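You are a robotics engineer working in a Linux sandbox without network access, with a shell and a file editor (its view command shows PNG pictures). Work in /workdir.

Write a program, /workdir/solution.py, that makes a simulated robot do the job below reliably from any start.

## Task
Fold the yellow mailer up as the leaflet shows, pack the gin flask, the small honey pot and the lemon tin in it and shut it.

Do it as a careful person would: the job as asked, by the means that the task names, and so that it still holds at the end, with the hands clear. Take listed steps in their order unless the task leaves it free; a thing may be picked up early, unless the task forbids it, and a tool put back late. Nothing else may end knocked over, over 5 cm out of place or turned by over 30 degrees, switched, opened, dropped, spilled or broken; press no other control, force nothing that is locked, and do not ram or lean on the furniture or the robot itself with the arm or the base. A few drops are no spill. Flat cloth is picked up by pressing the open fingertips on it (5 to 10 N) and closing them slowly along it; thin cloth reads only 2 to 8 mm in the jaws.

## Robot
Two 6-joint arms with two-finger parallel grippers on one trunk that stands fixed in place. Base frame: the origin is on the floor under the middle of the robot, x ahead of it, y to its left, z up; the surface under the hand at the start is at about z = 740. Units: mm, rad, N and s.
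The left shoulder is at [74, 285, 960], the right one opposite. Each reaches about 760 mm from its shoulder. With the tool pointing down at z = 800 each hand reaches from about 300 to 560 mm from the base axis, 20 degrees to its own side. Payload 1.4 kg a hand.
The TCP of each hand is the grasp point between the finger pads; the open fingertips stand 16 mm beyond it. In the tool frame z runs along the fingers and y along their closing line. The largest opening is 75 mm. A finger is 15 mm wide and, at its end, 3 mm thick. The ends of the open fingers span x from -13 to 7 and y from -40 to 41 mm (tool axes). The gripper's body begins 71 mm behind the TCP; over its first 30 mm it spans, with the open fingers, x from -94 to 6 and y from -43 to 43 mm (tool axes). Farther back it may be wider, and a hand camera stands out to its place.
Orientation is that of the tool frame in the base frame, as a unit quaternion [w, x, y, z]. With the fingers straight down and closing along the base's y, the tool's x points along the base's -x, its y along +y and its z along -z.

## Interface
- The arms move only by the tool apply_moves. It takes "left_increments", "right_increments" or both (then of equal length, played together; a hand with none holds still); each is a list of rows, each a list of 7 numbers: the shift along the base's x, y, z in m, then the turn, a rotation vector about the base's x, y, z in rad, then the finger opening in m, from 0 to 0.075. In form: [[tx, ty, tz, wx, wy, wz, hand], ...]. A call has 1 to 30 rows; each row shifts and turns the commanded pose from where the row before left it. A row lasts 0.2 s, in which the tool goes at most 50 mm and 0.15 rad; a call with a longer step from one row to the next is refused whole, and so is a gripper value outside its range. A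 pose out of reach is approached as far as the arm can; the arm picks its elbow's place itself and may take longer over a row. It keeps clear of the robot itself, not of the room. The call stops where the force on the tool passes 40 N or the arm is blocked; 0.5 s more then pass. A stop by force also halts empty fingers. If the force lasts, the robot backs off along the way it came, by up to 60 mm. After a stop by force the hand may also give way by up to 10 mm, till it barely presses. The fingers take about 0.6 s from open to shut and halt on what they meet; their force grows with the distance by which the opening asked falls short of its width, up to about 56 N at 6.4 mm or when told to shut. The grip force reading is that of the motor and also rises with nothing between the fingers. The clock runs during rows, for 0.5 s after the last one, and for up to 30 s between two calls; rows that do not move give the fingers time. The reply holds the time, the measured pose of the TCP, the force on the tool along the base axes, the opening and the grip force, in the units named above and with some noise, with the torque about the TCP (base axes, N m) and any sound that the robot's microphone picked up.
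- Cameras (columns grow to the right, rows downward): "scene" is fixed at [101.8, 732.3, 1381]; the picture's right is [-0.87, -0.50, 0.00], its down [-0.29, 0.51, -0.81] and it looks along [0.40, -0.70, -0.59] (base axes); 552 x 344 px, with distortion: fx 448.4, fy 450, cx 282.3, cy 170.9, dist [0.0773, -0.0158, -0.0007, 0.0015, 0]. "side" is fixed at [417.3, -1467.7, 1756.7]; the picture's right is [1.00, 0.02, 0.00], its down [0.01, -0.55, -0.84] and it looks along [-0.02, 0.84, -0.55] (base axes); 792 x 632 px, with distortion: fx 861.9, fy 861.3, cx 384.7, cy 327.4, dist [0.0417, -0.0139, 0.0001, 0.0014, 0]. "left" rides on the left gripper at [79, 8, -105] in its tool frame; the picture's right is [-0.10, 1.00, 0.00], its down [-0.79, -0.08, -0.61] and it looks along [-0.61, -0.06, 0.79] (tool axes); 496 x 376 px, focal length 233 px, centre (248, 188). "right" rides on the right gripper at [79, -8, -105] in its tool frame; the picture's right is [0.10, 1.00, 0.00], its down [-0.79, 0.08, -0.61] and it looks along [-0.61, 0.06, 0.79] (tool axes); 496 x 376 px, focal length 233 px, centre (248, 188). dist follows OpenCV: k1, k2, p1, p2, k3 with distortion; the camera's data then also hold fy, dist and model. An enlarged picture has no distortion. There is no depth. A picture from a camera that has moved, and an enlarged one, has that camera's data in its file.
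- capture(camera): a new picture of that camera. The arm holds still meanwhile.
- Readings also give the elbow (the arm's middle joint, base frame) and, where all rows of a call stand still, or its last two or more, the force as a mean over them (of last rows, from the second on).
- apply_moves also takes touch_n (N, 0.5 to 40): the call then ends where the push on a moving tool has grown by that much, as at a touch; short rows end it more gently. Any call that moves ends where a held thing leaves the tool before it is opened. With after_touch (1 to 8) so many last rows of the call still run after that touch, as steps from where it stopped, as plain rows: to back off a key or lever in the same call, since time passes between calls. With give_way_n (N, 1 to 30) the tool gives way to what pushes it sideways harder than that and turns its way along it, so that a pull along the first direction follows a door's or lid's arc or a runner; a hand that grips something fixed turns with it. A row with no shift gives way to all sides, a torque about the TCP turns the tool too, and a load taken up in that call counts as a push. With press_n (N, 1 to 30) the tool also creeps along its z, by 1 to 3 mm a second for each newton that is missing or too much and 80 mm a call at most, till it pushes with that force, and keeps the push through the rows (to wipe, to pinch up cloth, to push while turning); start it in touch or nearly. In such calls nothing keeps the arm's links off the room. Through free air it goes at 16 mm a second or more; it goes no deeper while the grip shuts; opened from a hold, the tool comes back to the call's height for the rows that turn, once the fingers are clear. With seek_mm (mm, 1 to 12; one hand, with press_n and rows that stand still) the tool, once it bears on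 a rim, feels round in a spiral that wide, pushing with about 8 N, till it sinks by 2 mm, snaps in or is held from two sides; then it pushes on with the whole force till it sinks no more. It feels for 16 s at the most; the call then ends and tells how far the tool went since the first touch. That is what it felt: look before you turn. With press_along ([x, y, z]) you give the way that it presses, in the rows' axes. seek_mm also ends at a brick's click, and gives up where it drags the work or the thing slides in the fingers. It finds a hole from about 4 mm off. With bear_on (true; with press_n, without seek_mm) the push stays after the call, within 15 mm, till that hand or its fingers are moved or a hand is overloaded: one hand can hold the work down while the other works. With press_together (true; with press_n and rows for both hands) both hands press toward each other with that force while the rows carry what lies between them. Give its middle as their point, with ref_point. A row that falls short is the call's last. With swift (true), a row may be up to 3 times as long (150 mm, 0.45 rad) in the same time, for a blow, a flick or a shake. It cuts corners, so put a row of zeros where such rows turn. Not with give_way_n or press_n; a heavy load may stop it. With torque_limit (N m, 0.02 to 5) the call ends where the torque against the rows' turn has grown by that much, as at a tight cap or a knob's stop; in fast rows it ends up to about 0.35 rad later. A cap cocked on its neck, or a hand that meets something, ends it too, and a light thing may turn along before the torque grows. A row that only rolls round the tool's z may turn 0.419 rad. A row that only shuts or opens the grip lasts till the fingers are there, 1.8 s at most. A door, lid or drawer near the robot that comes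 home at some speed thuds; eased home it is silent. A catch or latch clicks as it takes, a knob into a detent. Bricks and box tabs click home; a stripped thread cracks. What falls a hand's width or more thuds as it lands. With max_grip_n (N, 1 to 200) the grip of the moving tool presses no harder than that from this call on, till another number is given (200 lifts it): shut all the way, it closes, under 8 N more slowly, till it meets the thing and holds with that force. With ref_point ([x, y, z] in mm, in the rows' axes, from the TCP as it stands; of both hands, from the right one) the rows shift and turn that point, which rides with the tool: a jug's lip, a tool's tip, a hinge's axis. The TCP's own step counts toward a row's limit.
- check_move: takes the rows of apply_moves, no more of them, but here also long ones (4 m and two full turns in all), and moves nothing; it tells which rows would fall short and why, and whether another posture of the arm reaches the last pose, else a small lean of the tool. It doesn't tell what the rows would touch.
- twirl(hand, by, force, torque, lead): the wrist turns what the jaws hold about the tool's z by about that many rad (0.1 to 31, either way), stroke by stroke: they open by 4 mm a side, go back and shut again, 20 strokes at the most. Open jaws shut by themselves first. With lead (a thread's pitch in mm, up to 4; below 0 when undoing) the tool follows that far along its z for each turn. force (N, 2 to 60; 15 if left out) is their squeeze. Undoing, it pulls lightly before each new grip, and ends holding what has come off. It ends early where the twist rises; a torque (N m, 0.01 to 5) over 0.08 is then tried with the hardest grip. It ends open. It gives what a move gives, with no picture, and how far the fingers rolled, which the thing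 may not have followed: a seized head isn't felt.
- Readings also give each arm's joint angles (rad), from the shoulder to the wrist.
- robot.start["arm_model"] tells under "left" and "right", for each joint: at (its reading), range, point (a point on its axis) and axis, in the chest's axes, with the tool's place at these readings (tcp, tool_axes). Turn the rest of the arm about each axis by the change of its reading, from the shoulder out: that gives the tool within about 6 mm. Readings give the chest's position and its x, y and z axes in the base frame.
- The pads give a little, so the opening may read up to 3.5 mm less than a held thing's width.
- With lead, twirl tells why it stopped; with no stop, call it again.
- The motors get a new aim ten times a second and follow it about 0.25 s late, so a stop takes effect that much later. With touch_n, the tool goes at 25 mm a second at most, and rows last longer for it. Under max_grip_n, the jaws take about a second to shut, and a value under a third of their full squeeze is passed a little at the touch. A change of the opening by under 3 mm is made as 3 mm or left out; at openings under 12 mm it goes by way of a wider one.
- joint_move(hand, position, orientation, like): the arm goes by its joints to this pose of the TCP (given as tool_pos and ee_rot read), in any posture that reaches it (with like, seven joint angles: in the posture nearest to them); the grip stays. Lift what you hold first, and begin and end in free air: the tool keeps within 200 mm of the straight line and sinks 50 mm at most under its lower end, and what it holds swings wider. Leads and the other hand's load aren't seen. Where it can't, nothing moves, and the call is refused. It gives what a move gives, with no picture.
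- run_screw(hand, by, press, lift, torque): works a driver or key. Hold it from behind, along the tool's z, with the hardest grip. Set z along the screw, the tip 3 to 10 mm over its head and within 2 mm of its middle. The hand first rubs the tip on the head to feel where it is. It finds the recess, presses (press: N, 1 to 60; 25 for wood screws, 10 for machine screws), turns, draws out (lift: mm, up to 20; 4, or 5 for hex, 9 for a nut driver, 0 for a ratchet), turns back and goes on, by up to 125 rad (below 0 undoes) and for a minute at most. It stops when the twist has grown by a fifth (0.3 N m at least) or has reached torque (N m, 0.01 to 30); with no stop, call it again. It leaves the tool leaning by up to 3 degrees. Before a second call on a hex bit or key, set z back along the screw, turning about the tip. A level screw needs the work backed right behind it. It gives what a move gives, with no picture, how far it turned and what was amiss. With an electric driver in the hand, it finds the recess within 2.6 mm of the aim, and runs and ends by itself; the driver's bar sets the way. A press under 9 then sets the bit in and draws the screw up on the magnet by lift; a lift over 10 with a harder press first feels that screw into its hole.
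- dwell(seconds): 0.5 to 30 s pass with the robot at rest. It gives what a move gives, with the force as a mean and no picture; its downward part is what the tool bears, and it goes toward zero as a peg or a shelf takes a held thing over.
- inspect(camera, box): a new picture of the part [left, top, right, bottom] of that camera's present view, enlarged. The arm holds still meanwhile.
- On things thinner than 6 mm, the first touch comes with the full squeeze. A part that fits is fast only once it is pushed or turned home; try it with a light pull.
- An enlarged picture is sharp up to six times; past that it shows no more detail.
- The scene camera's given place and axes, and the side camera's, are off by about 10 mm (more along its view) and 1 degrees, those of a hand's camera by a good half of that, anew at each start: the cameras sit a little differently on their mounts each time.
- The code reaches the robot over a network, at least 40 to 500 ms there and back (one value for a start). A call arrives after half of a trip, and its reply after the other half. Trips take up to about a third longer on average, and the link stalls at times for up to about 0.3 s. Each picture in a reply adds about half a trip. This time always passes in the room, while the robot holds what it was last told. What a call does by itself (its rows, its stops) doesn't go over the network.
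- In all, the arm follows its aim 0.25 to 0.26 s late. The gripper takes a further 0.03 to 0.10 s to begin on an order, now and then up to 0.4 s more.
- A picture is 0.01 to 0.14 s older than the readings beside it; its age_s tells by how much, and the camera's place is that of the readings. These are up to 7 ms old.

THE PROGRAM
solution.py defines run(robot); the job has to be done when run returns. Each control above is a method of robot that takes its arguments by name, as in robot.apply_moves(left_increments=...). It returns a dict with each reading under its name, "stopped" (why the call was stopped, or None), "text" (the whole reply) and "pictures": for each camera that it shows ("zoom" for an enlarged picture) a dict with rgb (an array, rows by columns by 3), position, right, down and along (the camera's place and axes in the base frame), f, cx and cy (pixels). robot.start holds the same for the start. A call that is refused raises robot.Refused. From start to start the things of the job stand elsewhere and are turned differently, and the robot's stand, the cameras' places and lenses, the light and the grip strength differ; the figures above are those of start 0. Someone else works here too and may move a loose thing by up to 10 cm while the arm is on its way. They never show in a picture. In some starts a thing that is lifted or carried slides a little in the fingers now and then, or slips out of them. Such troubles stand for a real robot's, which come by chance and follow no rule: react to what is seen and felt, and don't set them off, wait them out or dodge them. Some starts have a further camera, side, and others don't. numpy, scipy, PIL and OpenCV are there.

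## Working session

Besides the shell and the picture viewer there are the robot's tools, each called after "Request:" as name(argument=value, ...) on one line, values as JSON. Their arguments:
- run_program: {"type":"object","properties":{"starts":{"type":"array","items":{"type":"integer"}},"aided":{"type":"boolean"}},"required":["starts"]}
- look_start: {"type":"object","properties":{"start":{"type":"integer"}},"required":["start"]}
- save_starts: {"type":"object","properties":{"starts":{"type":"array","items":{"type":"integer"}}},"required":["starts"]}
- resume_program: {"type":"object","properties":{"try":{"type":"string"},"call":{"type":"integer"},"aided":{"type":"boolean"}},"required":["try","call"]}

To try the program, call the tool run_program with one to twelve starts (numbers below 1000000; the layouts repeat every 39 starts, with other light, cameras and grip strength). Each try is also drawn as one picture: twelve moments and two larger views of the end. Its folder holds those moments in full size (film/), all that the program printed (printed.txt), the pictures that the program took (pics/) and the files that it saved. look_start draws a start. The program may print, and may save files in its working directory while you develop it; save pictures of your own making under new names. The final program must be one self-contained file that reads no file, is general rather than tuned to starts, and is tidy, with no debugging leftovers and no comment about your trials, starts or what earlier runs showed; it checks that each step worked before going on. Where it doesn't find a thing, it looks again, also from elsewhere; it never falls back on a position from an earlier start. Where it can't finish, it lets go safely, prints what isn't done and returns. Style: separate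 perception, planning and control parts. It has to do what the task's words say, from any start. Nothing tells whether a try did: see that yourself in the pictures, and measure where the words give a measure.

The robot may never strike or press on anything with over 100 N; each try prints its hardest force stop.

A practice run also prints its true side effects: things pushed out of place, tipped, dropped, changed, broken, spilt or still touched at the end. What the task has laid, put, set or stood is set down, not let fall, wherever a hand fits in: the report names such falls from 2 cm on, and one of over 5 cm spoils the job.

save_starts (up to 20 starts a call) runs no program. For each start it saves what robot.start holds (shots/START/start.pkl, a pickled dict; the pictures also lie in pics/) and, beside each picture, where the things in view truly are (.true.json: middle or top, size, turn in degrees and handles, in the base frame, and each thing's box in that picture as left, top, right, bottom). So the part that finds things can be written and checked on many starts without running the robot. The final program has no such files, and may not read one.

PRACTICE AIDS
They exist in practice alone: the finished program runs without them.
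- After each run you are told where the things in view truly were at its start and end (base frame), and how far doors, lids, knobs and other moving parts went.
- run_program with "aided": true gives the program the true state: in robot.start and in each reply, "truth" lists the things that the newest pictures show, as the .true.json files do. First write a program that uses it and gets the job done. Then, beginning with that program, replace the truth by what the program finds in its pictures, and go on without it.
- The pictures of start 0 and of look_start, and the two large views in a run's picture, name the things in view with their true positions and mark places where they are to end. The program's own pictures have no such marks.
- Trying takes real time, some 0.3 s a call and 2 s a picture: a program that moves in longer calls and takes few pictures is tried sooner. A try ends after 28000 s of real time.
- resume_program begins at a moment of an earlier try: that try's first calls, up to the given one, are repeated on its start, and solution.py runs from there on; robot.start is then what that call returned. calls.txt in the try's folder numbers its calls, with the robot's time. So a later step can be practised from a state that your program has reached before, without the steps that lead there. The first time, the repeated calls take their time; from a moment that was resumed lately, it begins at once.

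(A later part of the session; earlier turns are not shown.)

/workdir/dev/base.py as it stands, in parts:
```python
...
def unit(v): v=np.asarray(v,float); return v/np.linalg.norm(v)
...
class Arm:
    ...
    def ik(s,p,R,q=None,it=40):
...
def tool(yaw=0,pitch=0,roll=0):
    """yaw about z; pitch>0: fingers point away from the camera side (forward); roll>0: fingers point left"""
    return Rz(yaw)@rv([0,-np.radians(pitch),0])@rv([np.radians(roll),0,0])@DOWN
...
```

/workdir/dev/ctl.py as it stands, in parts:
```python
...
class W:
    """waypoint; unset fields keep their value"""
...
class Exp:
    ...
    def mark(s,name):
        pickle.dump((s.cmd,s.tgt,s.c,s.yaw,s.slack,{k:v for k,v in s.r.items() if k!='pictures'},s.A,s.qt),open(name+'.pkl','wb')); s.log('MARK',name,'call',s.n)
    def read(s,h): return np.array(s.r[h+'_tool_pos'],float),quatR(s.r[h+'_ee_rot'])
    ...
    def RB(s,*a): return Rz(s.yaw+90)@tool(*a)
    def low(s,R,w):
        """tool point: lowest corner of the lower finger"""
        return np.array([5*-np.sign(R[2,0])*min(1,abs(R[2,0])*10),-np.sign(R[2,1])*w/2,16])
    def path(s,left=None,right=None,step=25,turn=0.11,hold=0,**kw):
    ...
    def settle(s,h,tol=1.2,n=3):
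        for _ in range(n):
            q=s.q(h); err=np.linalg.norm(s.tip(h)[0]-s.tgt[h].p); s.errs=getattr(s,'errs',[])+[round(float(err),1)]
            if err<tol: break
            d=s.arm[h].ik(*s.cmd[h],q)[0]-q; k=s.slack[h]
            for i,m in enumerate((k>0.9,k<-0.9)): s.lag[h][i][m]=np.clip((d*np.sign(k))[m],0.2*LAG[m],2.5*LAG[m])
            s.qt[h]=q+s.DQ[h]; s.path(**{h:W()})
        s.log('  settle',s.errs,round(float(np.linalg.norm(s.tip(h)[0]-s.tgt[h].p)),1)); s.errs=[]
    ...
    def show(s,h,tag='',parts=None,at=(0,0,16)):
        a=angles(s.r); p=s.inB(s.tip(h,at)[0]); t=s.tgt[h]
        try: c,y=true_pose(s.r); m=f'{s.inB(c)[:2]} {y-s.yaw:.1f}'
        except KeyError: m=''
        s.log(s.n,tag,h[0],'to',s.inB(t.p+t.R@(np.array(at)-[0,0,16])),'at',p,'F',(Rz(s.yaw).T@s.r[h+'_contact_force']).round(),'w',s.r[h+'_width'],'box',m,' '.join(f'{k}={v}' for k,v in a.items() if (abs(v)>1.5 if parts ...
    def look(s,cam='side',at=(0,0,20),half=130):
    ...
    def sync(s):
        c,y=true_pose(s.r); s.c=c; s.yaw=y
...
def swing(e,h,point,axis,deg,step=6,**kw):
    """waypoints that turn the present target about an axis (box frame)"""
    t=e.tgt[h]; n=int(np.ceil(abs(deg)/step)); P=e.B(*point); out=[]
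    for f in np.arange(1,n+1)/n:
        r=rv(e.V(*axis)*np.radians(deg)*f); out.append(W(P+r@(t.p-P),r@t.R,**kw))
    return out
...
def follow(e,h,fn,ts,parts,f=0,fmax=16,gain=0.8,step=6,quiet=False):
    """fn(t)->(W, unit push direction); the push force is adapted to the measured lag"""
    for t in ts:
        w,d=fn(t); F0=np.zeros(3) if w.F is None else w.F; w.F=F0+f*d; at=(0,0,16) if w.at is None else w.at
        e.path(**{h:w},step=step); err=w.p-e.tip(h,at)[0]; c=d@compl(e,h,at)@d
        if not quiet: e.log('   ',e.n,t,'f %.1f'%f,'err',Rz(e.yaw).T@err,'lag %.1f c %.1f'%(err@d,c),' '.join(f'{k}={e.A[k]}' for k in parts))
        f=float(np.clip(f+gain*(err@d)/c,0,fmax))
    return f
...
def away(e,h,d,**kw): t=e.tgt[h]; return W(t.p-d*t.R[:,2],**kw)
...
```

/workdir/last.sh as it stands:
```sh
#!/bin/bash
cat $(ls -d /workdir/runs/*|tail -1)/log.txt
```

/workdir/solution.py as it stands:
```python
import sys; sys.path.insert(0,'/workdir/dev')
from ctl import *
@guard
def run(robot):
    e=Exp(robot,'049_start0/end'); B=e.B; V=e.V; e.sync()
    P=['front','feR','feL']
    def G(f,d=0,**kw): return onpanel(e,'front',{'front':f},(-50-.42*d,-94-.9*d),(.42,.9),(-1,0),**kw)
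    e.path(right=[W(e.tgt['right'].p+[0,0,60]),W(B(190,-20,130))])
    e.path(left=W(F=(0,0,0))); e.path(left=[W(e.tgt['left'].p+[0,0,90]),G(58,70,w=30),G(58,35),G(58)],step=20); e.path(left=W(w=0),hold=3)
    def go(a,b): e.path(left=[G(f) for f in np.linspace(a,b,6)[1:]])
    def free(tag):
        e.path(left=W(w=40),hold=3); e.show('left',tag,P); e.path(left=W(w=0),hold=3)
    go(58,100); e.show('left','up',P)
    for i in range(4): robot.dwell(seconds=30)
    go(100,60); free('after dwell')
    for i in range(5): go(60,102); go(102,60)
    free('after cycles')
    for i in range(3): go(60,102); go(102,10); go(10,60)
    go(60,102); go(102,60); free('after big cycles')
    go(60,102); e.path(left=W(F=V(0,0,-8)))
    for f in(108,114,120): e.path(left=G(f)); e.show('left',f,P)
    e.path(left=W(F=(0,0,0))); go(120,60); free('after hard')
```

```bash
cd /workdir; for r in 028 032 040 045 050; do echo "== $r"; tail -n +5 runs/${r}_start0/solution.py; done; cat runs/040_start0/log.txt | cut -c1-170; head -12 runs/050_start0/log.txt | cut -c1-170
```

```text
== 028
    e=Exp(robot); B=e.B; V=e.V; P=['front']; X=45
    R=e.RB(90,15,-15); w=24; a=e.low(R,w)
    e.path(left=W(B(-45,25,100),e.RB(-90,35,0),70),right=W(B(X,-120,100),R,w,at=a))
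    e.path(left=[W(B(-45,25,4)),W(F=V(0,0,-20))],step=20); e.show('left'); e.mark('held')
    def arc(t,r,f=0): t=np.radians(t); u=np.array([0,-np.cos(t),np.sin(t)]); return W(B(X,-54,0)+V(*u)*r,F=-V(*u)*f,at=a)
    for pitch,roll,F in((15,15,10),(0,15,6),(0,15,10),(0,6,10),(15,6,10),(0,25,10),(15,25,10),(25,15,10)):
        w=30 if roll>10 else 44; R=e.RB(90,pitch,-roll); a=e.low(R,w); e.sync()
        if roll<10: pass
        e.path(right=[W(B(X,-125,25),R,w,at=a,F=(0,0,0)),W(B(X,-116,7),at=a)],step=15); e.settle('right')
        e.path(right=[W(B(X,-116,-1),at=a),W(F=V(0,0,-6)),W(B(X,-111,-1),at=a,F=V(0,F*0.7,-6)),W(F=V(0,F,-3)),W(F=V(0,F,0))],step=3); e.show('right',(pitch,roll,F),at=a)
        out=[]
        for t in(6,12,20):
            e.path(right=arc(t,57,F),step=3); out+=[angles(e.r)['front'],e.r['right_contact_force'][0]]
        e.path(right=W(),hold=10); out.append(angles(e.r)['front'])
        e.log('     ->',out)
        e.path(right=arc(15,75)); e.A={}
== 032
    e=Exp(robot,'028_start0/held'); B=e.B; V=e.V; P=['front']; X=45
    def arc(t,r,f=0): t=np.radians(t); u=np.array([0,-np.cos(t),np.sin(t)]); return W(B(X,-54,0)+V(*u)*r,F=-V(*u)*f,at=a)
    for roll,F in((12,13),):
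        w=36; R=e.RB(90,0,-roll); a=e.low(R,w); e.sync()
        e.path(right=[W(B(X,-125,35),R,w,at=a,F=(0,0,0)),W(B(X,-117,7),at=a)],step=15); e.settle('right')
        e.path(right=[W(B(X,-117,-1),at=a),W(F=V(0,0,-7))],step=3); e.show('right','plant',P,at=a)
        e.path(right=[W(B(X,-111,-1),at=a,F=V(0,8,-7)),W(F=V(0,F,-7))],step=3); e.show('right',(roll,F),P,at=a)
        for fz in(-4,-1): e.path(right=W(F=V(0,F,fz))); e.show('right',fz,P,at=a)
        for t in (1,3,5,7,9,12,15,18,22,26,30,36,44):
            e.path(right=arc(t,57,F),step=1); e.show('right',t,P,at=a)
            if t>4 and e.A['front']<2: break
        e.path(right=W(F=(0,0,0))); e.path(right=arc(t+10,85)); e.show('right','off')
        if e.A['front']>4: break
    P=['front','feR']
    def arc(t,r,f=0): t=np.radians(t); u=np.array([np.cos(t),0,np.sin(t)]); return W(B(90,-78,0)+V(*u)*r,F=-V(*u)*f,at=a)
    for roll,F in((12,6),(12,10)):
        w=36; R=e.RB(0,0,roll); a=e.low(R,w); e.sync()
        e.path(right=[W(B(152,-78,45),R,w,at=a,F=(0,0,0)),W(B(145,-78,7),at=a)],step=15); e.settle('right')
        e.path(right=[W(B(145,-78,-1),at=a),W(F=V(0,0,-6))],step=3); e.show('right','plant',P,at=a)
        e.path(right=[W(B(139,-78,-1),at=a,F=V(-F,0,-6))],step=3); e.show('right',(roll,F),P,at=a)
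        for fz in(-3,0): e.path(right=W(F=V(-F,0,fz))); e.show('right',fz,P,at=a)
        for t in (2,5,8,12,16,20,26,32,40,50):
            e.path(right=arc(t,49,F),step=1.5); e.show('right',t,P,at=a)
            if t>6 and e.A['feR']+e.A['front']<2: break
        e.path(right=W(F=(0,0,0))); e.path(right=arc(t+10,85)); e.show('right','off')
        if e.A['feR']>4: break
    e.look('side'); e.mark('end')
== 040
    e=Exp(robot,'039_start0/end'); B=e.B; V=e.V; P=['front','feR']; e.sync()
    def ear(t,r=34,off=4.5): t=np.radians(t); return B(90+r*np.cos(t)+off*np.sin(t),-80,3+r*np.sin(t)-off*np.cos(t))
    def wait(T): e.r=robot.dwell(seconds=T); e.n+=1; e.show('right',f'dwell {T}',P)
    R=e.RB(0,0,30)
    e.path(right=[W(B(150,-120,60),R,0),W(B(145,-80,22))],step=20); wait(10)
    last=50
    for t,T in((90,0),(90,10),(120,0),(150,0),(175,0)):
        e.path(right=[W(ear(k)) for k in range(last+10,t,15)]+[W(ear(t))],step=6); e.show('right',t,P)
        if T: wait(T)
        e.path(right=[W(ear(k)) for k in range(t-15,55,-15)]+[W(B(145,-80,30))],step=8); e.show('right','free',P); wait(3)
    wait(20); e.look('side'); e.mark('end')
== 045
    e=Exp(robot,'032_start0/end'); B=e.B; V=e.V; e.sync(); P=['front','feR']
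    R=e.RB(0,0,55); t=np.radians(35); p=np.array([90+33*np.cos(t),-82,33*np.sin(t)-0.5])
    e.path(right=[W(B(160,-82,60),F=(0,0,0)),W(B(*p+[30,0,25]),R,30),W(B(*p+[25,0,2]))]); e.settle('right'); e.show('right','out',P)
    e.path(right=W(B(*p)),step=6); e.show('right','in',P); e.look('side',(110,-70,20),70)
    e.path(right=W(w=0),hold=3); e.show('right','pinch',P); e.mark('pinched')
    for k in range(3):
        e.path(right=swing(e,'right',(0,-54,0),(-1,0,0),17)); e.show('right','lift',P)
    e.look('side',(110,-70,20),90)
    e.path(right=swing(e,'right',(0,-54,0),(-1,0,0),-28)); e.show('right','back',P)
    e.path(right=W(w=25),hold=2); t=e.tgt['right']; e.path(right=W(t.p-45*t.R[:,2])); e.show('right','off',P); e.look('side',(60,-70,20),120); e.mark('end')
== 050
    e=Exp(robot,'049_start0/end'); B=e.B; V=e.V; e.sync(); P=['outR','topR','inR']
    w=36; R=e.RB(0,0,12); a=e.low(R,w); F=6
    def arc(t,r,f=0,at=None,roll=12,off=0):
        t=np.radians(t); u=np.array([np.cos(t),0,np.sin(t)]); d=np.array([-u[2],0,u[0]])
        return W(B(*([155,0,0]+u*r-d*off)),e.RB(0,0,roll),w,F=-V(*u)*f,at=a if at is None else at),V(*d)
    e.path(right=[W(B(150,-60,95),F=(0,0,0)),W(B(226,0,45),R,w,at=a),W(B(219,0,7),at=a)],step=25); e.settle('right')
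    e.path(right=[W(B(219,0,-1),at=a),W(F=V(0,0,-6))],step=3); e.show('right','plant',P,at=a)
    e.path(right=[W(B(213,0,-1),at=a,F=V(-F,0,-6))],step=3); e.show('right','push',P,at=a)
    e.path(right=W(F=V(-F,0,0)))
    f=follow(e,'right',lambda t:arc(t,58,F),(3,8,14,22,32,44,56,68),P,0,step=2)
    e.path(right=W(F=(0,0,0))); e.path(right=arc(45,80)[0]); e.show('right','off',P); e.mark('scooped')
    t0=sum(e.A[k] for k in P); w=44; a=np.array([0,e.low(R,w)[1],16]); a2=a-[0,0,11]
    e.path(right=[arc(t0-3,70,at=a2,roll=30)[0],arc(t0,58,at=a2,roll=30,off=1.5)[0]],step=8)
    f=follow(e,'right',lambda t:arc(t,58,2,a2,30,1.5),(t0+8,t0+18),P,0.5)
    f=follow(e,'right',lambda t:arc(t,46,0,a,np.interp(t,[80,150],[30,10]),1.5),(62,75,90,105,120,135,150,165,175,183),P,f)
    e.show('right','',P,a); e.look('side',(140,0,20),90)
    def back(t): x,d=arc(t,46,0,a,15,1.5); x.F=d*f*max(0,t-90)/90; return x
    e.path(right=[back(t) for t in range(165,70,-10)],step=10); e.show('right','back',P,a)
    e.path(right=W(B(175,0,90),at=a)); e.show('right','off',P,a); e.look('side',(120,0,20),120); e.mark('end')
2 dwell 10 r to [145. -80.  22.] at [145.3 -81.1  22.7] F [ 1. -3.  2.] w 0.0 box [0. 0.] 0.0 feR=43.4 front=6.9
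3 90 r to [ 94.5 -80.   37. ] at [ 96.6 -80.   37. ] F [ 1. -1. -2.] w 0.0 box [0. 0.] 0.0 feR=80.6 front=5.7
4 free r to [145. -80.  30.] at [146.3 -84.6  28.3] F [-1. -5.  2.] w 0.0 box [0. 0.] 0.0 feR=43.7 front=5.7
5 dwell 3 r to [145. -80.  30.] at [146.5 -84.3  28.3] F [-1. -3.  1.] w 0.0 box [0. 0.] 0.0 feR=43.7 front=5.7
6 90 r to [ 94.5 -80.   37. ] at [ 96.8 -80.7  36.3] F [ 1.  2. -3.] w 0.0 box [0. 0.] 0.0 feR=80.0 front=5.6
7 dwell 10 r to [ 94.5 -80.   37. ] at [ 96.5 -80.3  36.6] F [ 1.  0. -3.] w 0.0 box [0. 0.] 0.0 feR=80.8 front=5.7
8 free r to [145. -80.  30.] at [145.6 -84.4  28.3] F [-1. -4.  1.] w 0.0 box [0. 0.] 0.0 feR=45.0 front=5.6
9 dwell 3 r to [145. -80.  30.] at [146.3 -83.6  28.6] F [-1. -3.  2.] w 0.0 box [0. 0.] 0.0 feR=45.0 front=5.6
10 120 r to [ 76.9 -80.   34.7] at [ 79.1 -81.1  33.2] F [ 3. -3.  1.] w 0.0 box [0. 0.] 0.0 feR=109.5 front=5.7
11 free r to [145. -80.  30.] at [145.6 -85.3  28.4] F [-1. -3.  1.] w 0.0 box [0. 0.] 0.0 feR=54.2 front=5.7
12 dwell 3 r to [145. -80.  30.] at [145.8 -84.   28.6] F [-1. -3.  0.] w 0.0 box [0. 0.] 0.0 feR=54.2 front=5.7
13 150 r to [ 62.8 -80.   23.9] at [ 65.  -81.8  23.6] F [ 4. -5.  3.] w 0.0 box [0. 0.] 0.0 feR=139.0 front=5.4
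14 free r to [145. -80.  30.] at [145.1 -83.7  29. ] F [-1. -3.  2.] w 0.0 box [0. 0.] 0.0 feR=70.8 front=5.3
15 dwell 3 r to [145. -80.  30.] at [145.1 -83.4  29. ] F [-1. -3.  2.] w 0.0 box [0. 0.] 0.0 feR=70.8 front=5.3
16 175 r to [ 56.5 -80.   10.4] at [ 56.3 -81.8  11. ] F [ 3. -2.  4.] w 0.0 box [0. 0.] 0.0 feR=167.0 front=5.2
17 free r to [145. -80.  30.] at [145.5 -85.1  28.8] F [-1. -0.  1.] w 0.0 box [0. 0.] 0.0 feR=85.8 front=5.1
18 dwell 3 r to [145. -80.  30.] at [145.6 -85.2  28.7] F [-1. -2.  1.] w 0.0 box [0. 0.] 0.0 feR=85.8 front=5.1
19 dwell 20 r to [145. -80.  30.] at [146.  -85.2  28.6] F [ 0. -1.  1.] w 0.0 box [0. 0.] 0.0 feR=85.7 front=5.1
MARK end call 20
  settle [2.1, 6.2, 3.2] 1.9
5 plant r to [219.   0.  -1.] at [220.2  -5.2  -2.4] F [0. 1. 7.] w 36.1 box [0. 0.] 0.0 inR=0.8 topR=0.9 outR=-0.0
6 push r to [213.   0.  -1.] at [212.9  -4.5  -2.2] F [ 8. -0.  8.] w 36.6 box [0. 0.] 0.0 inR=0.8 topR=0.9 outR=-0.0
    8 3 f 0.0 err [3.4 4.1 2. ] lag 1.8 c 2.0 outR=-0.0 topR=2.1 inR=1.7
    9 8 f 0.7 err [3.4 4.  0.6] lag 0.1 c 2.1 outR=0.0 topR=5.2 inR=4.8
    10 14 f 0.8 err [3.2 3.7 1.5] lag 0.7 c 2.3 outR=0.4 topR=7.4 inR=6.9
    11 22 f 1.0 err [3.3 3.6 1.2] lag -0.1 c 2.7 outR=1.1 topR=10.6 inR=10.1
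    12 32 f 1.0 err [1.7 3.4 3. ] lag 1.7 c 3.2 outR=1.5 topR=14.3 inR=13.8
    13 44 f 1.4 err [3.6 2.9 2.2] lag -0.9 c 4.0 outR=-0.0 topR=30.9 inR=14.3
    14 56 f 1.2 err [7.3 3.5 5.1] lag -3.2 c 4.6 outR=2.4 topR=44.5 inR=12.7
    15 68 f 0.6 err [3.7 3.7 8.8] lag -0.1 c 5.0 outR=2.4 topR=52.2 inR=11.9
17 off r to [194.    0.   60.3] at [194.4  -1.2  61.1] F [ 0. -4. -2.] w 36.1 box [0. 0.] 0.0 inR=-0.2 topR=24.1 outR=-0.0
```

```bash
cd /workdir; cat > dev/ops.py <<'E'
from ctl import *
HAND={1:'right',-1:'left'}; SIDE={1:'R',-1:'L'}
class Side:
    """mirrored view of the box frame: s=1 right hand and right side"""
    def __init__(m,e,s): m.e=e; m.s=s; m.h=HAND[s]; m.o=HAND[-s]; m.k=SIDE[s]
    def B(m,x,y,z): return m.e.B(m.s*x,y,z)
    def V(m,x,y,z): return m.e.V(m.s*x,y,z)
    def R(m,yaw,pitch,roll): return m.e.RB(m.s*yaw,pitch,m.s*roll)
    def go(m,w,**kw): m.e.path(**{m.h:w},**kw)
    def outer(m,w,z=16,x=0): return np.array([x,-m.s*w/2,z])
    def up(m,z,**kw): p=m.e.tgt[m.h].p.copy(); p[2]=max(p[2],741.5+z); return W(p,F=(0,0,0),**kw)
def hold(m,x=45,y=10,w=70,F=20):
    m.go([m.up(90),W(m.B(x,y,90),m.R(90,35,0),w)]); m.go([W(m.B(x,y,4)),W(F=m.V(0,0,-F))],step=20)
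def park(m): m.go(W(F=(0,0,0))); m.go([m.up(100),W(m.B(190,-10,130),m.R(0,15,0))])
def scoop(m,x,y,pitch,w=36,F=6):
    e=m.e; R=m.R(0,pitch,12); a=e.low(R,w)
    m.go([m.up(75),W(m.B(x+10,y,75),R,w,at=a),W(m.B(x+6,y,7),at=a)]); e.settle(m.h)
    m.go([W(m.B(x+6,y,-1),at=a),W(F=m.V(0,0,-6)),W(m.B(x,y,-1),at=a,F=m.V(-F,0,-6)),W(F=m.V(-F,0,-3)),W(F=m.V(-F,0,0))],step=3)
    return a
def polar(m,x0,y,t,r,at,off=0,fr=0,ft=0,**kw):
    t=np.radians(t); u=np.array([np.cos(t),0,np.sin(t)]); d=np.array([-u[2],0,u[0]])
    return W(m.B(*([x0,y,0]+u*r-d*off)),F=m.V(*(d*ft-u*fr)),at=at,**kw)
def ear(m,name,y,pitch):
    e=m.e; P=[name+m.k]; a=scoop(m,139,y,pitch)
    m.go([polar(m,90,y,t,49,a,fr=6,ft=min(t/10,1.5)) for t in(2,5,8,12,16,20,26,32,40,50,60)],step=2); e.show(m.h,'60',P,a)
    m.go([polar(m,90,y,t,r,a,1.5,fr,2) for t,r,fr in((66,44,3),(75,39,0),(90,38,0),(105,38,0),(120,38,0),(135,38,0),(150,38,0),(165,38,0),(178,38,0))],step=7); e.show(m.h,'178',P,a)
    m.go(polar(m,90,y,179,38,a,1.5,0,7),hold=1); e.show(m.h,'press',P,a)
    m.go([polar(m,90,y,t,40,a,1.5,0,max(0,t-90)/45) for t in range(165,70,-15)]+[polar(m,90,y,75,70,a)],step=10); e.show(m.h,'off',P,a)
def flap(m,pitch=0):
    e=m.e; P=[k+m.k for k in('out','top','in')]; a=scoop(m,213,0,pitch)
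    m.go([polar(m,155,0,t,58,a,fr=6,ft=min(t/14,1)) for t in(3,8,14,22,32,44,56,68)],step=2); e.show(m.h,'68',P,a)
    m.go([W(F=(0,0,0)),polar(m,155,0,45,80,a)]); e.show(m.h,'off',P,a)
E
cat > solution.py <<'E'
import sys; sys.path.insert(0,'/workdir/dev')
from ops import *
@guard
def run(robot):
    e=Exp(robot); e.sync(); R=Side(e,1); L=Side(e,-1)
    R.go(W(R.B(190,-10,130),R.R(0,15,0)))
    for m,o in((R,L),(L,R)):
        hold(o); e.sync()
        ear(m,'be',78,15); e.sync(); ear(m,'fe',-78,0); e.sync(); flap(m); e.sync(); e.mark('side'+m.k)
        if m is R: park(L)
    e.look('side',(0,0,20),200); e.mark('end')
E
```

```text
(no output)
```

Request:
run_program(starts=[0], aided=true)

```text
start 0: the program ran to its end; ended at 149 s after 54 calls; force stops 0; side effects: kit box is still touched; picture: runs/058_start0/film.png
truly, at the start (base frame, mm): yellow mailer middle [398.0, -63.0, 741.0], turned -98.0 degrees; gin flask middle [425.0, 259.0, 751.0], turned 180.0 degrees; yellow mailer inside top [402.0, -63.0, 743.0], turned -98.0 degrees; small honey pot middle [303.0, -439.0, 756.0], turned 156.0 degrees; lemon tin middle [421.0, -387.0, 749.0], turned 136.0 degrees; yellow mailer left front ear middle [334.0, 62.0, 741.0], turned to -0.0 degrees (shut 90.0, open 0.0); yellow mailer front wall middle [317.0, -50.0, 741.0], turned to 0.0 degrees (shut 90.0, open 0.0); yellow mailer left outer wall middle [416.0, 59.0, 741.0], turned to -0.0 degrees (shut 90.0, open 0.0); yellow mailer left wall top middle [421.0, 91.0, 741.0], turned to 0.0 degrees (shut 90.0, open 0.0); yellow mailer right inner wall middle [371.0, -247.0, 741.0], turned to 0.0 degrees (shut 90.0, open 0.0); yellow mailer right wall top middle [376.0,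 -216.0, 741.0], turned to 0.0 degrees (shut 90.0, open 0.0); yellow mailer right front ear middle [301.0, -163.0, 741.0], turned to -0.0 degrees (shut 90.0, open 0.0); yellow mailer right outer wall middle [381.0, -184.0, 741.0], turned to -0.0 degrees (shut 90.0, open 0.0); yellow mailer left inner wall middle [426.0, 122.0, 741.0], turned to 0.0 degrees (shut 90.0, open 0.0); yellow mailer left back ear middle [496.0, 38.0, 741.0], turned to 0.0 degrees (shut 90.0, open 0.0); yellow mailer right back ear middle [463.0, -187.0, 741.0], turned to 0.0 degrees (shut 90.0, open 0.0)
truly, at the end (base frame, mm): yellow mailer middle [399.0, -63.0, 741.0], turned -99.0 degrees; gin flask middle [425.0, 259.0, 751.0], turned 180.0 degrees; yellow mailer inside top [403.0, -63.0, 743.0], turned -99.0 degrees; small honey pot middle [303.0, -439.0, 756.0], turned 156.0 degrees; lemon tin middle [421.0, -387.0, 749.0], turned 136.0 degrees; yellow mailer right outer wall middle [381.0, -184.0, 742.0], turned to 0.0 degrees (shut 90.0, open 0.0); yellow mailer left inner wall middle [427.0, 121.0, 751.0], turned to -1.3 degrees (shut 90.0, open 0.0); yellow mailer left wall top middle [422.0, 90.0, 743.0], turned to 15.4 degrees (shut 90.0, open 0.0); yellow mailer right back ear middle [463.0, -187.0, 742.0], turned to 0.1 degrees (shut 90.0, open 0.0); yellow mailer right front ear middle [305.0, -137.0, 765.0], turned to 94.9 degrees (shut 90.0, open 0.0); yellow mailer back wall middle [481.0, -75.0, 741.0], turned to 0.0 degrees (shut 90.0, open 0.0); yellow mailer right wall top middle [376.0, -216.0, 743.0], turned to 16.2 degrees (shut 90.0, open 0.0); yellow mailer front wall middle [317.0, -50.0, 742.0], turned to 0.0 degrees (shut 90.0, open 0.0); yellow mailer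 left outer wall middle [417.0, 59.0, 742.0], turned to 0.4 degrees (shut 90.0, open 0.0); yellow mailer right inner wall middle [371.0, -246.0, 751.0], turned to -1.2 degrees (shut 90.0, open 0.0); yellow mailer left front ear middle [331.0, 36.0, 765.0], turned to 95.3 degrees (shut 90.0, open 0.0)
truly, parts that move: yellow mailer left front ear turns from 90 (shut) to 0 (open) degrees: -0 at the start, -0 to 172 on the way, 95.3 at the end; yellow mailer front wall turns from 90 (shut) to 0 (open) degrees: 0 at the start, 0 to 0 on the way, 0 at the end; yellow mailer left outer wall turns from 90 (shut) to 0 (open) degrees: -0 at the start, -0 to 5.5 on the way, 0.4 at the end; yellow mailer left wall top turns from 90 (shut) to 0 (open) degrees: 0 at the start, 0 to 41.2 on the way, 15.4 at the end; yellow mailer right inner wall turns from 90 (shut) to 0 (open) degrees: 0 at the start, -1.3 to 14.9 on the way, -1.2 at the end; yellow mailer right wall top turns from 90 (shut) to 0 (open) degrees: 0 at the start, 0 to 42.2 on the way, 16.2 at the end; yellow mailer right front ear turns from 90 (shut) to 0 (open) degrees: -0 at the start, -0 to 172 on the way, 94.9 at the end; yellow mailer right outer wall turns from 90 (shut) to 0 (open) degrees: -0 at the start, -0 to 5.2 on the way, 0 at the end
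```

```bash
cd /workdir; ./last.sh | cut -c1-200
```

```text
  settle [2.6, 2.6, 0.7] 0.7
9 60 r to [114.5  78.   42.4] at [96.9 71.1 38.6] F [-1.  4. -2.] w 36.1 box [-0.1  1. ] 0.0 beR=0.1
10 178 r to [52.1 78.   2.8] at [55.4 73.8  1.1] F [0. 0. 3.] w 36.1 box [-0.1  1. ] 0.0 beR=0.1
11 press r to [52.  78.   2.2] at [56.3 73.3 -0.1] F [ 1. -1.  8.] w 35.9 box [-0.1  1. ] 0.0 beR=0.1
12 off r to [108.1  78.   67.6] at [107.8  77.1  67.7] F [ 0. -5. -1.] w 36.1 box [-0.1  1. ] 0.0 beR=0.1
  settle [0.9] 0.9
16 60 r to [114.5 -78.   42.4] at [112.  -78.   42.2] F [3. 0. 1.] w 36.1 box [-1.  -0.1] -0.2 feR=60.7
17 178 r to [ 52.1 -78.    2.8] at [ 51.4 -77.9   5.8] F [ 3. -1.  7.] w 36.1 box [-1.  -0.1] -0.7 feR=172.0
18 press r to [ 52.  -78.    2.2] at [ 52.3 -77.9   5.6] F [ 2. -1. 11.] w 35.9 box [-1.  -0.1] -0.7 feR=172.0
19 off r to [108.1 -78.   67.6] at [107.  -77.7  68.4] F [-1. -1. -4.] w 36.1 box [-1.  -0.1] -0.7 feR=94.9
  settle [2.2, 3.1, 0.9] 0.9
25 68 r to [176.7  -0.   53.8] at [184.7  -1.   49.4] F [ 5. -0.  1.] w 36.3 box [0. 0.] -0.0 inR=14.9 topR=42.2 outR=-0.0
26 off r to [211.6  -0.   56.6] at [211.    2.6  58.1] F [-1.  5. -2.] w 36.1 box [0. 0.] -0.0 inR=-1.3 topR=16.3 outR=0.0
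MARK sideR call 26
  settle [2.4, 2.1, 1.2] 1.2
36 60 l to [-114.5   78.    42.4] at [-113.2   74.6   38.6] F [-7. -8.  3.] w 36.1 box [0. 0.] -0.1 beL=56.5
37 178 l to [-52.1  78.    2.8] at [-53.4  76.1   4.4] F [1. 2. 4.] w 36.1 box [0. 0.] -0.1 beL=172.0
38 press l to [-52.   78.    2.2] at [-53.7  75.3   3.6] F [ 1.  3. 10.] w 35.9 box [0. 0.] -0.1 beL=172.0
39 off l to [-108.1   78.    67.6] at [-107.9   76.9   65.1] F [ 1. -1. -2.] w 36.1 box [0. 0.] -0.1 beL=95.0
  settle [1.0] 1.0
43 60 l to [-114.5  -78.    42.4] at [-108.4  -77.4   42.7] F [-4. -4.  1.] w 36.1 box [1.  0.2] 0.0 feL=67.9
44 178 l to [-52.1 -78.    2.8] at [-52.4 -77.5   4.7] F [-2. -3.  4.] w 36.1 box [0. 0.] 0.0 feL=172.0
45 press l to [-52.  -78.    2.2] at [-53.2 -77.3   4.2] F [-3. -2.  9.] w 35.9 box [0. 0.] 0.0 feL=172.0
46 off l to [-108.1  -78.    67.6] at [-109.7  -77.2   67.2] F [ 1.  1. -3.] w 36.1 box [0. 0.] 0.0 feL=95.3
  settle [3.8, 3.5, 1.0] 1.0
52 68 l to [-176.7    0.    53.8] at [-184.3   -0.5   48. ] F [-4.  1.  2.] w 36.3 box [1.  0.2] 0.0 inL=14.9 topL=41.2 outL=-0.0
53 off l to [-211.6    0.    56.6] at [-214.2   -3.4   55.4] F [ 2.  8. -2.] w 36.1 box [1.  0.2] 0.0 inL=-1.3 topL=15.4 outL=0.4
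MARK sideL call 53
MARK end call 54
```

```bash
cd /workdir
cat >> dev/ops.py <<'E'
def onear(m,wall,th,s,t,x=90):
    """point of an ear (at 90 deg) when its wall stands at th; wall=-1 front, 1 back"""
    th=np.radians(th); return m.B(x,wall*(54+s*np.cos(th)-t*np.sin(th)),s*np.sin(th)+t*np.cos(th))
def raise_wall(m,wall,p0,p1,top=96,s=34,t=30,keep=False):
    e=m.e; name='front' if wall<0 else 'back'; P=[name,name[0]+'e'+m.k]
    def G(th,f=0,d=0,**kw):
        R=m.R(0,np.interp(th,[0,90],[p0,p1]),0); a=np.radians(th); u=unit([0,-wall*(s*np.sin(a)+t*np.cos(a)),s*np.cos(a)-t*np.sin(a)])
        return W(onear(m,wall,th,s,t,89)-d*R[:,2],R,at=(0,0,10),**kw),m.V(*u)
    m.go([m.up(90),G(0,d=70,w=30)[0],G(0,d=35)[0]]); e.settle(m.h); m.go(G(0)[0],step=12)
    m.go(W(w=0),hold=3,max_grip_n=20); e.show(m.h,'pinch',P,(0,0,10))
    f=follow(e,m.h,G,(6,14,24,36,50,64,78,88,top),P,3)
    if not keep:
        def back(th): w,d=G(th); w.F=d*f*max(0,th-50)/50; return w
        m.go([back(th) for th in(85,75,65,55)],step=8); m.go(W(w=30,F=(0,0,0)),hold=2,max_grip_n=200); m.go(away(e,m.h,50)); e.show(m.h,'off',P)
    return G,f
E
cat > solution.py <<'E'
import sys; sys.path.insert(0,'/workdir/dev')
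from ops import *
@guard
def run(robot):
    e=Exp(robot,'058_start0/end'); e.sync(); R=Side(e,1); L=Side(e,-1)
    L.go([L.up(100),W(L.B(190,-10,130),L.R(0,15,0))]); park(R); hold(L,y=-5); e.sync()
    for pitch in(15,10,20):
        ear(R,'be',78,pitch); e.sync()
        if e.A['beR']>80: break
    e.mark('ears')
    raise_wall(R,1,12,48); e.sync(); e.look('side',(0,0,50),170); e.mark('back')
    raise_wall(R,-1,42,-10,keep=True); e.look('side',(0,0,50),170); e.mark('front')
E
```

```text
(no output)
```

Request:
resume_program(try="058_start0", call=54, aided=true)

```text
start 0: the program ran to its end; ended at 215 s after 36 calls; force stops 0; side effects: kit box is still touched; picture: runs/059_start0/film.png
truly, at the start (base frame, mm): yellow mailer middle [398.0, -63.0, 741.0], turned -98.0 degrees; gin flask middle [425.0, 259.0, 751.0], turned 180.0 degrees; yellow mailer inside top [402.0, -63.0, 743.0], turned -98.0 degrees; small honey pot middle [303.0, -439.0, 756.0], turned 156.0 degrees; lemon tin middle [421.0, -387.0, 749.0], turned 136.0 degrees; yellow mailer left front ear middle [334.0, 62.0, 741.0], turned to -0.0 degrees (shut 90.0, open 0.0); yellow mailer front wall middle [317.0, -50.0, 741.0], turned to 0.0 degrees (shut 90.0, open 0.0); yellow mailer left outer wall middle [416.0, 59.0, 741.0], turned to -0.0 degrees (shut 90.0, open 0.0); yellow mailer left wall top middle [421.0, 91.0, 741.0], turned to 0.0 degrees (shut 90.0, open 0.0); yellow mailer right inner wall middle [371.0, -247.0, 741.0], turned to 0.0 degrees (shut 90.0, open 0.0); yellow mailer right wall top middle [376.0, -216.0, 741.0], turned to 0.0 degrees (shut 90.0, open 0.0); yellow mailer right front ear middle [301.0, -163.0, 741.0], turned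 to -0.0 degrees (shut 90.0, open 0.0); yellow mailer right outer wall middle [381.0, -184.0, 741.0], turned to -0.0 degrees (shut 90.0, open 0.0); yellow mailer left inner wall middle [426.0, 122.0, 741.0], turned to 0.0 degrees (shut 90.0, open 0.0); yellow mailer left back ear middle [496.0, 38.0, 741.0], turned to 0.0 degrees (shut 90.0, open 0.0); yellow mailer right back ear middle [463.0, -187.0, 741.0], turned to 0.0 degrees (shut 90.0, open 0.0)
truly, at the end (base frame, mm): yellow mailer middle [381.0, -64.0, 741.0], turned -109.0 degrees; gin flask middle [425.0, 259.0, 751.0], turned 180.0 degrees; yellow mailer inside top [385.0, -65.0, 743.0], turned -109.0 degrees; small honey pot middle [303.0, -439.0, 756.0], turned 156.0 degrees; lemon tin middle [421.0, -387.0, 749.0], turned 136.0 degrees; yellow mailer right front ear middle [275.0, -120.0, 765.0], turned to 94.8 degrees (shut 90.0, open 0.0); yellow mailer left outer wall middle [422.0, 51.0, 742.0], turned to 0.8 degrees (shut 90.0, open 0.0); yellow mailer left front ear middle [333.0, 46.0, 765.0], turned to 94.8 degrees (shut 90.0, open 0.0); yellow mailer front wall middle [303.0, -37.0, 742.0], turned to 0.1 degrees (shut 90.0, open 0.0); yellow mailer left back ear middle [485.0, -7.0, 768.0], turned to 92.9 degrees (shut 90.0, open 0.0); yellow mailer back wall middle [459.0, -92.0, 744.0], turned to 5.4 degrees (shut 90.0, open 0.0); yellow mailer left wall top middle [432.0, 82.0, 743.0], turned to 15.4 degrees (shut 90.0, open 0.0); yellow mailer left inner wall middle [443.0, 111.0, 752.0], turned to -1.2 degrees (shut 90.0, open 0.0); yellow mailer right outer wall middle [340.0, -180.0, 742.0], turned to 0.3 degrees (shut 90.0, open 0.0); yellow mailer right wall top middle [329.0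, -210.0, 743.0], turned to 16.1 degrees (shut 90.0, open 0.0); yellow mailer right back ear middle [427.0, -173.0, 768.0], turned to 96.3 degrees (shut 90.0, open 0.0)
truly, parts that move: yellow mailer left front ear turns from 90 (shut) to 0 (open) degrees: -0 at the start, -0 to 172 on the way, 94.8 at the end; yellow mailer front wall turns from 90 (shut) to 0 (open) degrees: 0 at the start, 0 to 0.1 on the way, 0.1 at the end; yellow mailer left outer wall turns from 90 (shut) to 0 (open) degrees: -0 at the start, -0 to 5.5 on the way, 0.8 at the end; yellow mailer left wall top turns from 90 (shut) to 0 (open) degrees: 0 at the start, 0 to 41.2 on the way, 15.4 at the end; yellow mailer right inner wall turns from 90 (shut) to 0 (open) degrees: 0 at the start, -1.3 to 14.9 on the way, -1.2 at the end; yellow mailer right wall top turns from 90 (shut) to 0 (open) degrees: 0 at the start, 0 to 42.2 on the way, 16.1 at the end; yellow mailer right front ear turns from 90 (shut) to 0 (open) degrees: -0 at the start, -0 to 172 on the way, 94.8 at the end; yellow mailer right outer wall turns from 90 (shut) to 0 (open) degrees: -0 at the start, -0 to 5.2 on the way, 0.3 at the end
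ERR stopped
```

```bash
cd /workdir; ./last.sh | cut -c1-200
```

```text
  settle [2.6, 1.9, 2.2] 1.3
12 60 r to [114.5  78.   42.4] at [113.9  74.4  40.1] F [4. 2. 2.] w 36.1 box [0. 0.] 0.0 beR=57.7
13 178 r to [52.1 78.   2.8] at [51.8 74.8  5.8] F [0. 1. 4.] w 36.1 box [0. 0.] 0.1 beR=172.0
14 press r to [52.  78.   2.2] at [52.4 74.2  4.8] F [ 0.  0. 10.] w 35.9 box [0. 0.] 0.1 beR=172.0
15 off r to [108.1  78.   67.6] at [109.3  75.   65.5] F [-0. -1. -4.] w 36.1 box [0. 0.] 0.1 beR=96.3
MARK ears call 15
  settle [1.7, 4.6, 2.0] 1.1
21 pinch r to [89. 88. 30.] at [90.6 86.6 26.5] F [-1.  2.  2.] w 2.3 box [0. 0.] 0.0 beR=89.7 back=-0.0
    22 6 f 3.0 err [0.3 0.1 4.6] lag 3.1 c 3.0 back=2.3 beR=89.7
    23 14 f 3.8 err [-0.6 -0.5  6.7] lag 4.2 c 3.4 back=5.8 beR=89.7
    24 24 f 4.8 err [-4.2  1.1  7.8] lag 2.2 c 4.1 back=9.6 beR=89.5
    25 36 f 5.2 err [-8.1  1.7  9. ] lag 0.3 c 5.2 back=14.3 beR=89.8
    26 50 f 5.3 err [-12.4   3.4   9.1] lag -3.6 c 6.4 back=19.4 beR=90.0
    27 64 f 4.8 err [-15.1   0.5   7. ] lag -2.3 c 7.4 back=20.8 beR=89.7
    28 78 f 4.6 err [-15.7  -6.7   1.9] lag 4.9 c 7.9 back=21.3 beR=89.5
    29 88 f 5.1 err [-16.  -10.8  -2.4] lag 9.9 c 7.9 back=21.6 beR=89.0
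    30 96 f 6.1 err [-15.8 -14.6  -6.5] lag 14.7 c 7.7 back=21.7 beR=88.9
33 off r to [89.  24.3 81.5] at [87.5 25.5 83.1] F [-3.  3. -1.] w 29.9 box [  3.7 -17.6] -10.4 beR=96.3 back=5.4
MARK back call 34
TEXT ["right hand out of reach, approached as far as the arm can: row 8 (row 8: the arm would meet the robot's body; short by 25.0 mm and 0.017 rad)"]
```

View /workdir/v/a.png

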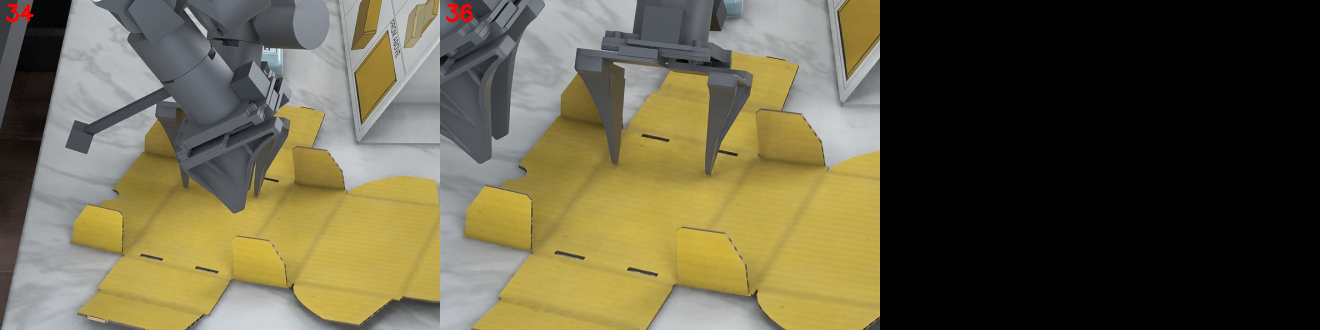

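```bash
cd /workdir
cat > /tmp/r.py <<'E'
import sys; sys.path.insert(0,'/workdir/dev')
from base import *
st=pickle.load(open('/workdir/shots/0/start.pkl','rb')); A=Arm(st['arm_model']['right'])
print(np.degrees(A.lim).T)
for y in(-40,-90,-150):
  for roll in(0,15):
    out=[]
    for x in range(340,541,20):
        q=None; best=None
        for p in range(40,-50,-2):
            R=tool(0,p,roll); q,err=A.ik(np.array([x,y,772.])-16*R[:,2],R,q)
            if err>1e-3 or (np.minimum(q-A.lim[:,0],A.lim[:,1]-q)<0.05).any(): break
            best=p
        out.append(f'{x}:{best}')
    print(y,roll,' '.join(out))
for k in range(39):
    s=pickle.load(open(f'/workdir/shots/{k}/start.pkl','rb')); t=json.load(open(f'/workdir/shots/{k}/pics/000_scene.true.json'))['things']
    m=[x for x in t if x['name']=='yellow mailer']
    print(k,(m[0]['centre'],m[0]['yaw']) if m else None,s['chest position'][2],'side' in s['pictures'],end=' | ' if k%3<2 else '\n')
E
python3 /tmp/r.py
```

```text
[[-148.  -88.    2.  -88.    2. -118.]
 [ 173.  118.  175.   88.  178.  118.]]
-40 0 340:-28 360:-24 380:-20 400:-16 420:-12 440:-8 460:-4 480:0 500:6 520:10 540:14
-40 15 340:-38 360:-34 380:-30 400:-26 420:-20 440:-16 460:-12 480:-6 500:-2 520:2 540:8
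-90 0 340:-32 360:-28 380:-24 400:-20 420:-16 440:-12 460:-8 480:-4 500:0 520:4 540:8
-90 15 340:-40 360:-36 380:-32 400:-28 420:-24 440:-20 460:-16 480:-10 500:-6 520:-2 540:4
-150 0 340:-36 360:-32 380:-28 400:-24 420:-20 440:-16 460:-12 480:-8 500:-4 520:0 540:4
-150 15 340:-40 360:-36 380:-32 400:-30 420:-26 440:-22 460:-18 480:-14 500:-8 520:-4 540:0
0 ([398.0, -63.0, 741.0], -98.0) 959.9 True | 1 ([367.0, -8.0, 741.0], -72.0) 960.0 True | 2 ([287.0, -20.0, 741.0], -83.0) 959.9 True
3 ([313.0, -54.0, 741.0], -86.0) 960.2 True | 4 ([461.0, -142.0, 741.0], -77.0) 960.1 True | 5 ([391.0, -113.0, 741.0], -73.0) 960.1 True
6 ([270.0, -53.0, 741.0], -105.0) 960.0 True | 7 ([519.0, -76.0, 741.0], 147.0) 959.8 True | 8 ([417.0, -54.0, 741.0], -100.0) 960.0 True
9 ([410.0, 96.0, 741.0], -109.0) 960.0 True | 10 ([360.0, 49.0, 741.0], -114.0) 960.1 True | 11 ([362.0, -7.0, 741.0], -117.0) 960.0 True
12 ([394.0, 69.0, 741.0], -101.0) 960.0 True | 13 ([453.0, -29.0, 741.0], -73.0) 960.0 True | 14 ([306.0, -25.0, 741.0], -75.0) 960.0 True
15 ([337.0, 66.0, 741.0], -115.0) 959.9 True | 16 ([415.0, -78.0, 741.0], -64.0) 960.0 True | 17 ([281.0, 12.0, 741.0], -87.0) 960.0 True
18 ([441.0, -104.0, 741.0], -85.0) 960.0 True | 19 ([440.0, 28.0, 741.0], 144.0) 959.8 True | 20 ([305.0, -70.0, 741.0], -106.0) 960.0 True
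21 ([371.0, -103.0, 741.0], -77.0) 960.0 True | 22 ([405.0, 83.0, 741.0], -64.0) 959.9 True | 23 ([393.0, -169.0, 741.0], 8.0) 960.1 True
24 ([314.0, -152.0, 741.0], -75.0) 960.0 True | 25 ([331.0, -172.0, 741.0], -89.0) 960.1 True | 26 ([440.0, -12.0, 741.0], -90.0) 959.9 True
27 ([363.0, -108.0, 741.0], -88.0) 959.8 True | 28 ([474.0, 3.0, 741.0], -81.0) 960.0 True | 29 ([401.0, -20.0, 741.0], -76.0) 960.0 True
30 ([438.0, -47.0, 741.0], -66.0) 959.9 True | 31 ([468.0, 51.0, 741.0], -119.0) 960.2 True | 32 ([444.0, 64.0, 741.0], 136.0) 960.1 True
33 ([462.0, -87.0, 741.0], 148.0) 960.1 True | 34 ([385.0, -103.0, 741.0], -74.0) 960.0 True | 35 ([234.0, -167.0, 742.0], -88.0) 959.9 True
36 ([371.0, 23.0, 741.0], 156.0) 959.9 True | 37 ([403.0, -63.0, 741.0], -93.0) 959.9 True | 38 ([339.0, 33.0, 741.0], -86.0) 959.9 True
```

```bash
cd /workdir; python3 - <<'E'
s=open('dev/ops.py').read(); s=s[:s.index('def raise_wall')]
s+='''def grab(m,wall,th,pitch,s=26,t=24,tag=''):
    e=m.e; name='front' if wall<0 else 'back'; P=[name,name[0]+'e'+m.k]; R=m.R(0,pitch,0)
    x=90+t*np.cos(np.radians(e.A.get(P[1],95)))
    G=lambda d,**kw: W(onear(m,wall,th,s,t,x)-d*R[:,2],R,at=(0,0,14),**kw)
    m.go([m.up(90),G(65,w=30),G(42)]); e.settle(m.h); m.go(G(0),step=12)
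    m.go(W(w=0),hold=3); e.show(m.h,'pinch',P,(0,0,14))
def drop(m,d=55): m.go(W(w=28,F=(0,0,0)),hold=2); m.go(away(m.e,m.h,d))
def stroke(m,wall,deg,F=0,n=3):
    e=m.e; name='front' if wall<0 else 'back'; P=[name,name[0]+'e'+m.k]
    for k in range(n):
        m.go(swing(e,m.h,(0,wall*54,0),(wall,0,0),deg/n,F=m.V(0,0,-F))); e.show(m.h,'swing',P)
def carry(m,c,yaw):
    e=m.e; t=e.tgt[m.h]; out=[]
    for f in np.linspace(0,1,6)[1:]:
        r=Rz((yaw-e.yaw)*f); out.append(W(e.c+f*(np.array([*c,741.5])-e.c)+r@(t.p-e.c)+[0,0,2*(f<1)],r@t.R))
    m.go(out,step=12); e.sync()
'''
open('dev/ops.py','w').write(s)
E
cat > solution.py <<'E'
import sys; sys.path.insert(0,'/workdir/dev')
from ops import *
@guard
def run(robot):
    e=Exp(robot,'059_start0/ears'); e.sync(); R=Side(e,1); L=Side(e,-1)
    park(L); grab(R,-1,0,10); carry(R,(400,-15),-90); e.log(e.c,e.yaw); drop(R); e.sync(); e.mark('placed')
    hold(L,y=-5); grab(R,1,0,0); stroke(R,1,48); e.look('side',(0,0,50),170); e.sync()
    L.go(W(F=(0,0,0))); e.show('right','unheld',['back']); e.mark('half')
    grab(L,1,e.A['back'],2); e.look('side',(0,0,50),170); drop(R); e.show('left','alone',['back']); stroke(L,1,94-e.A['back'],5); e.look('side',(0,0,50),170); e.mark('back')
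E
```

```text
(no output)
```

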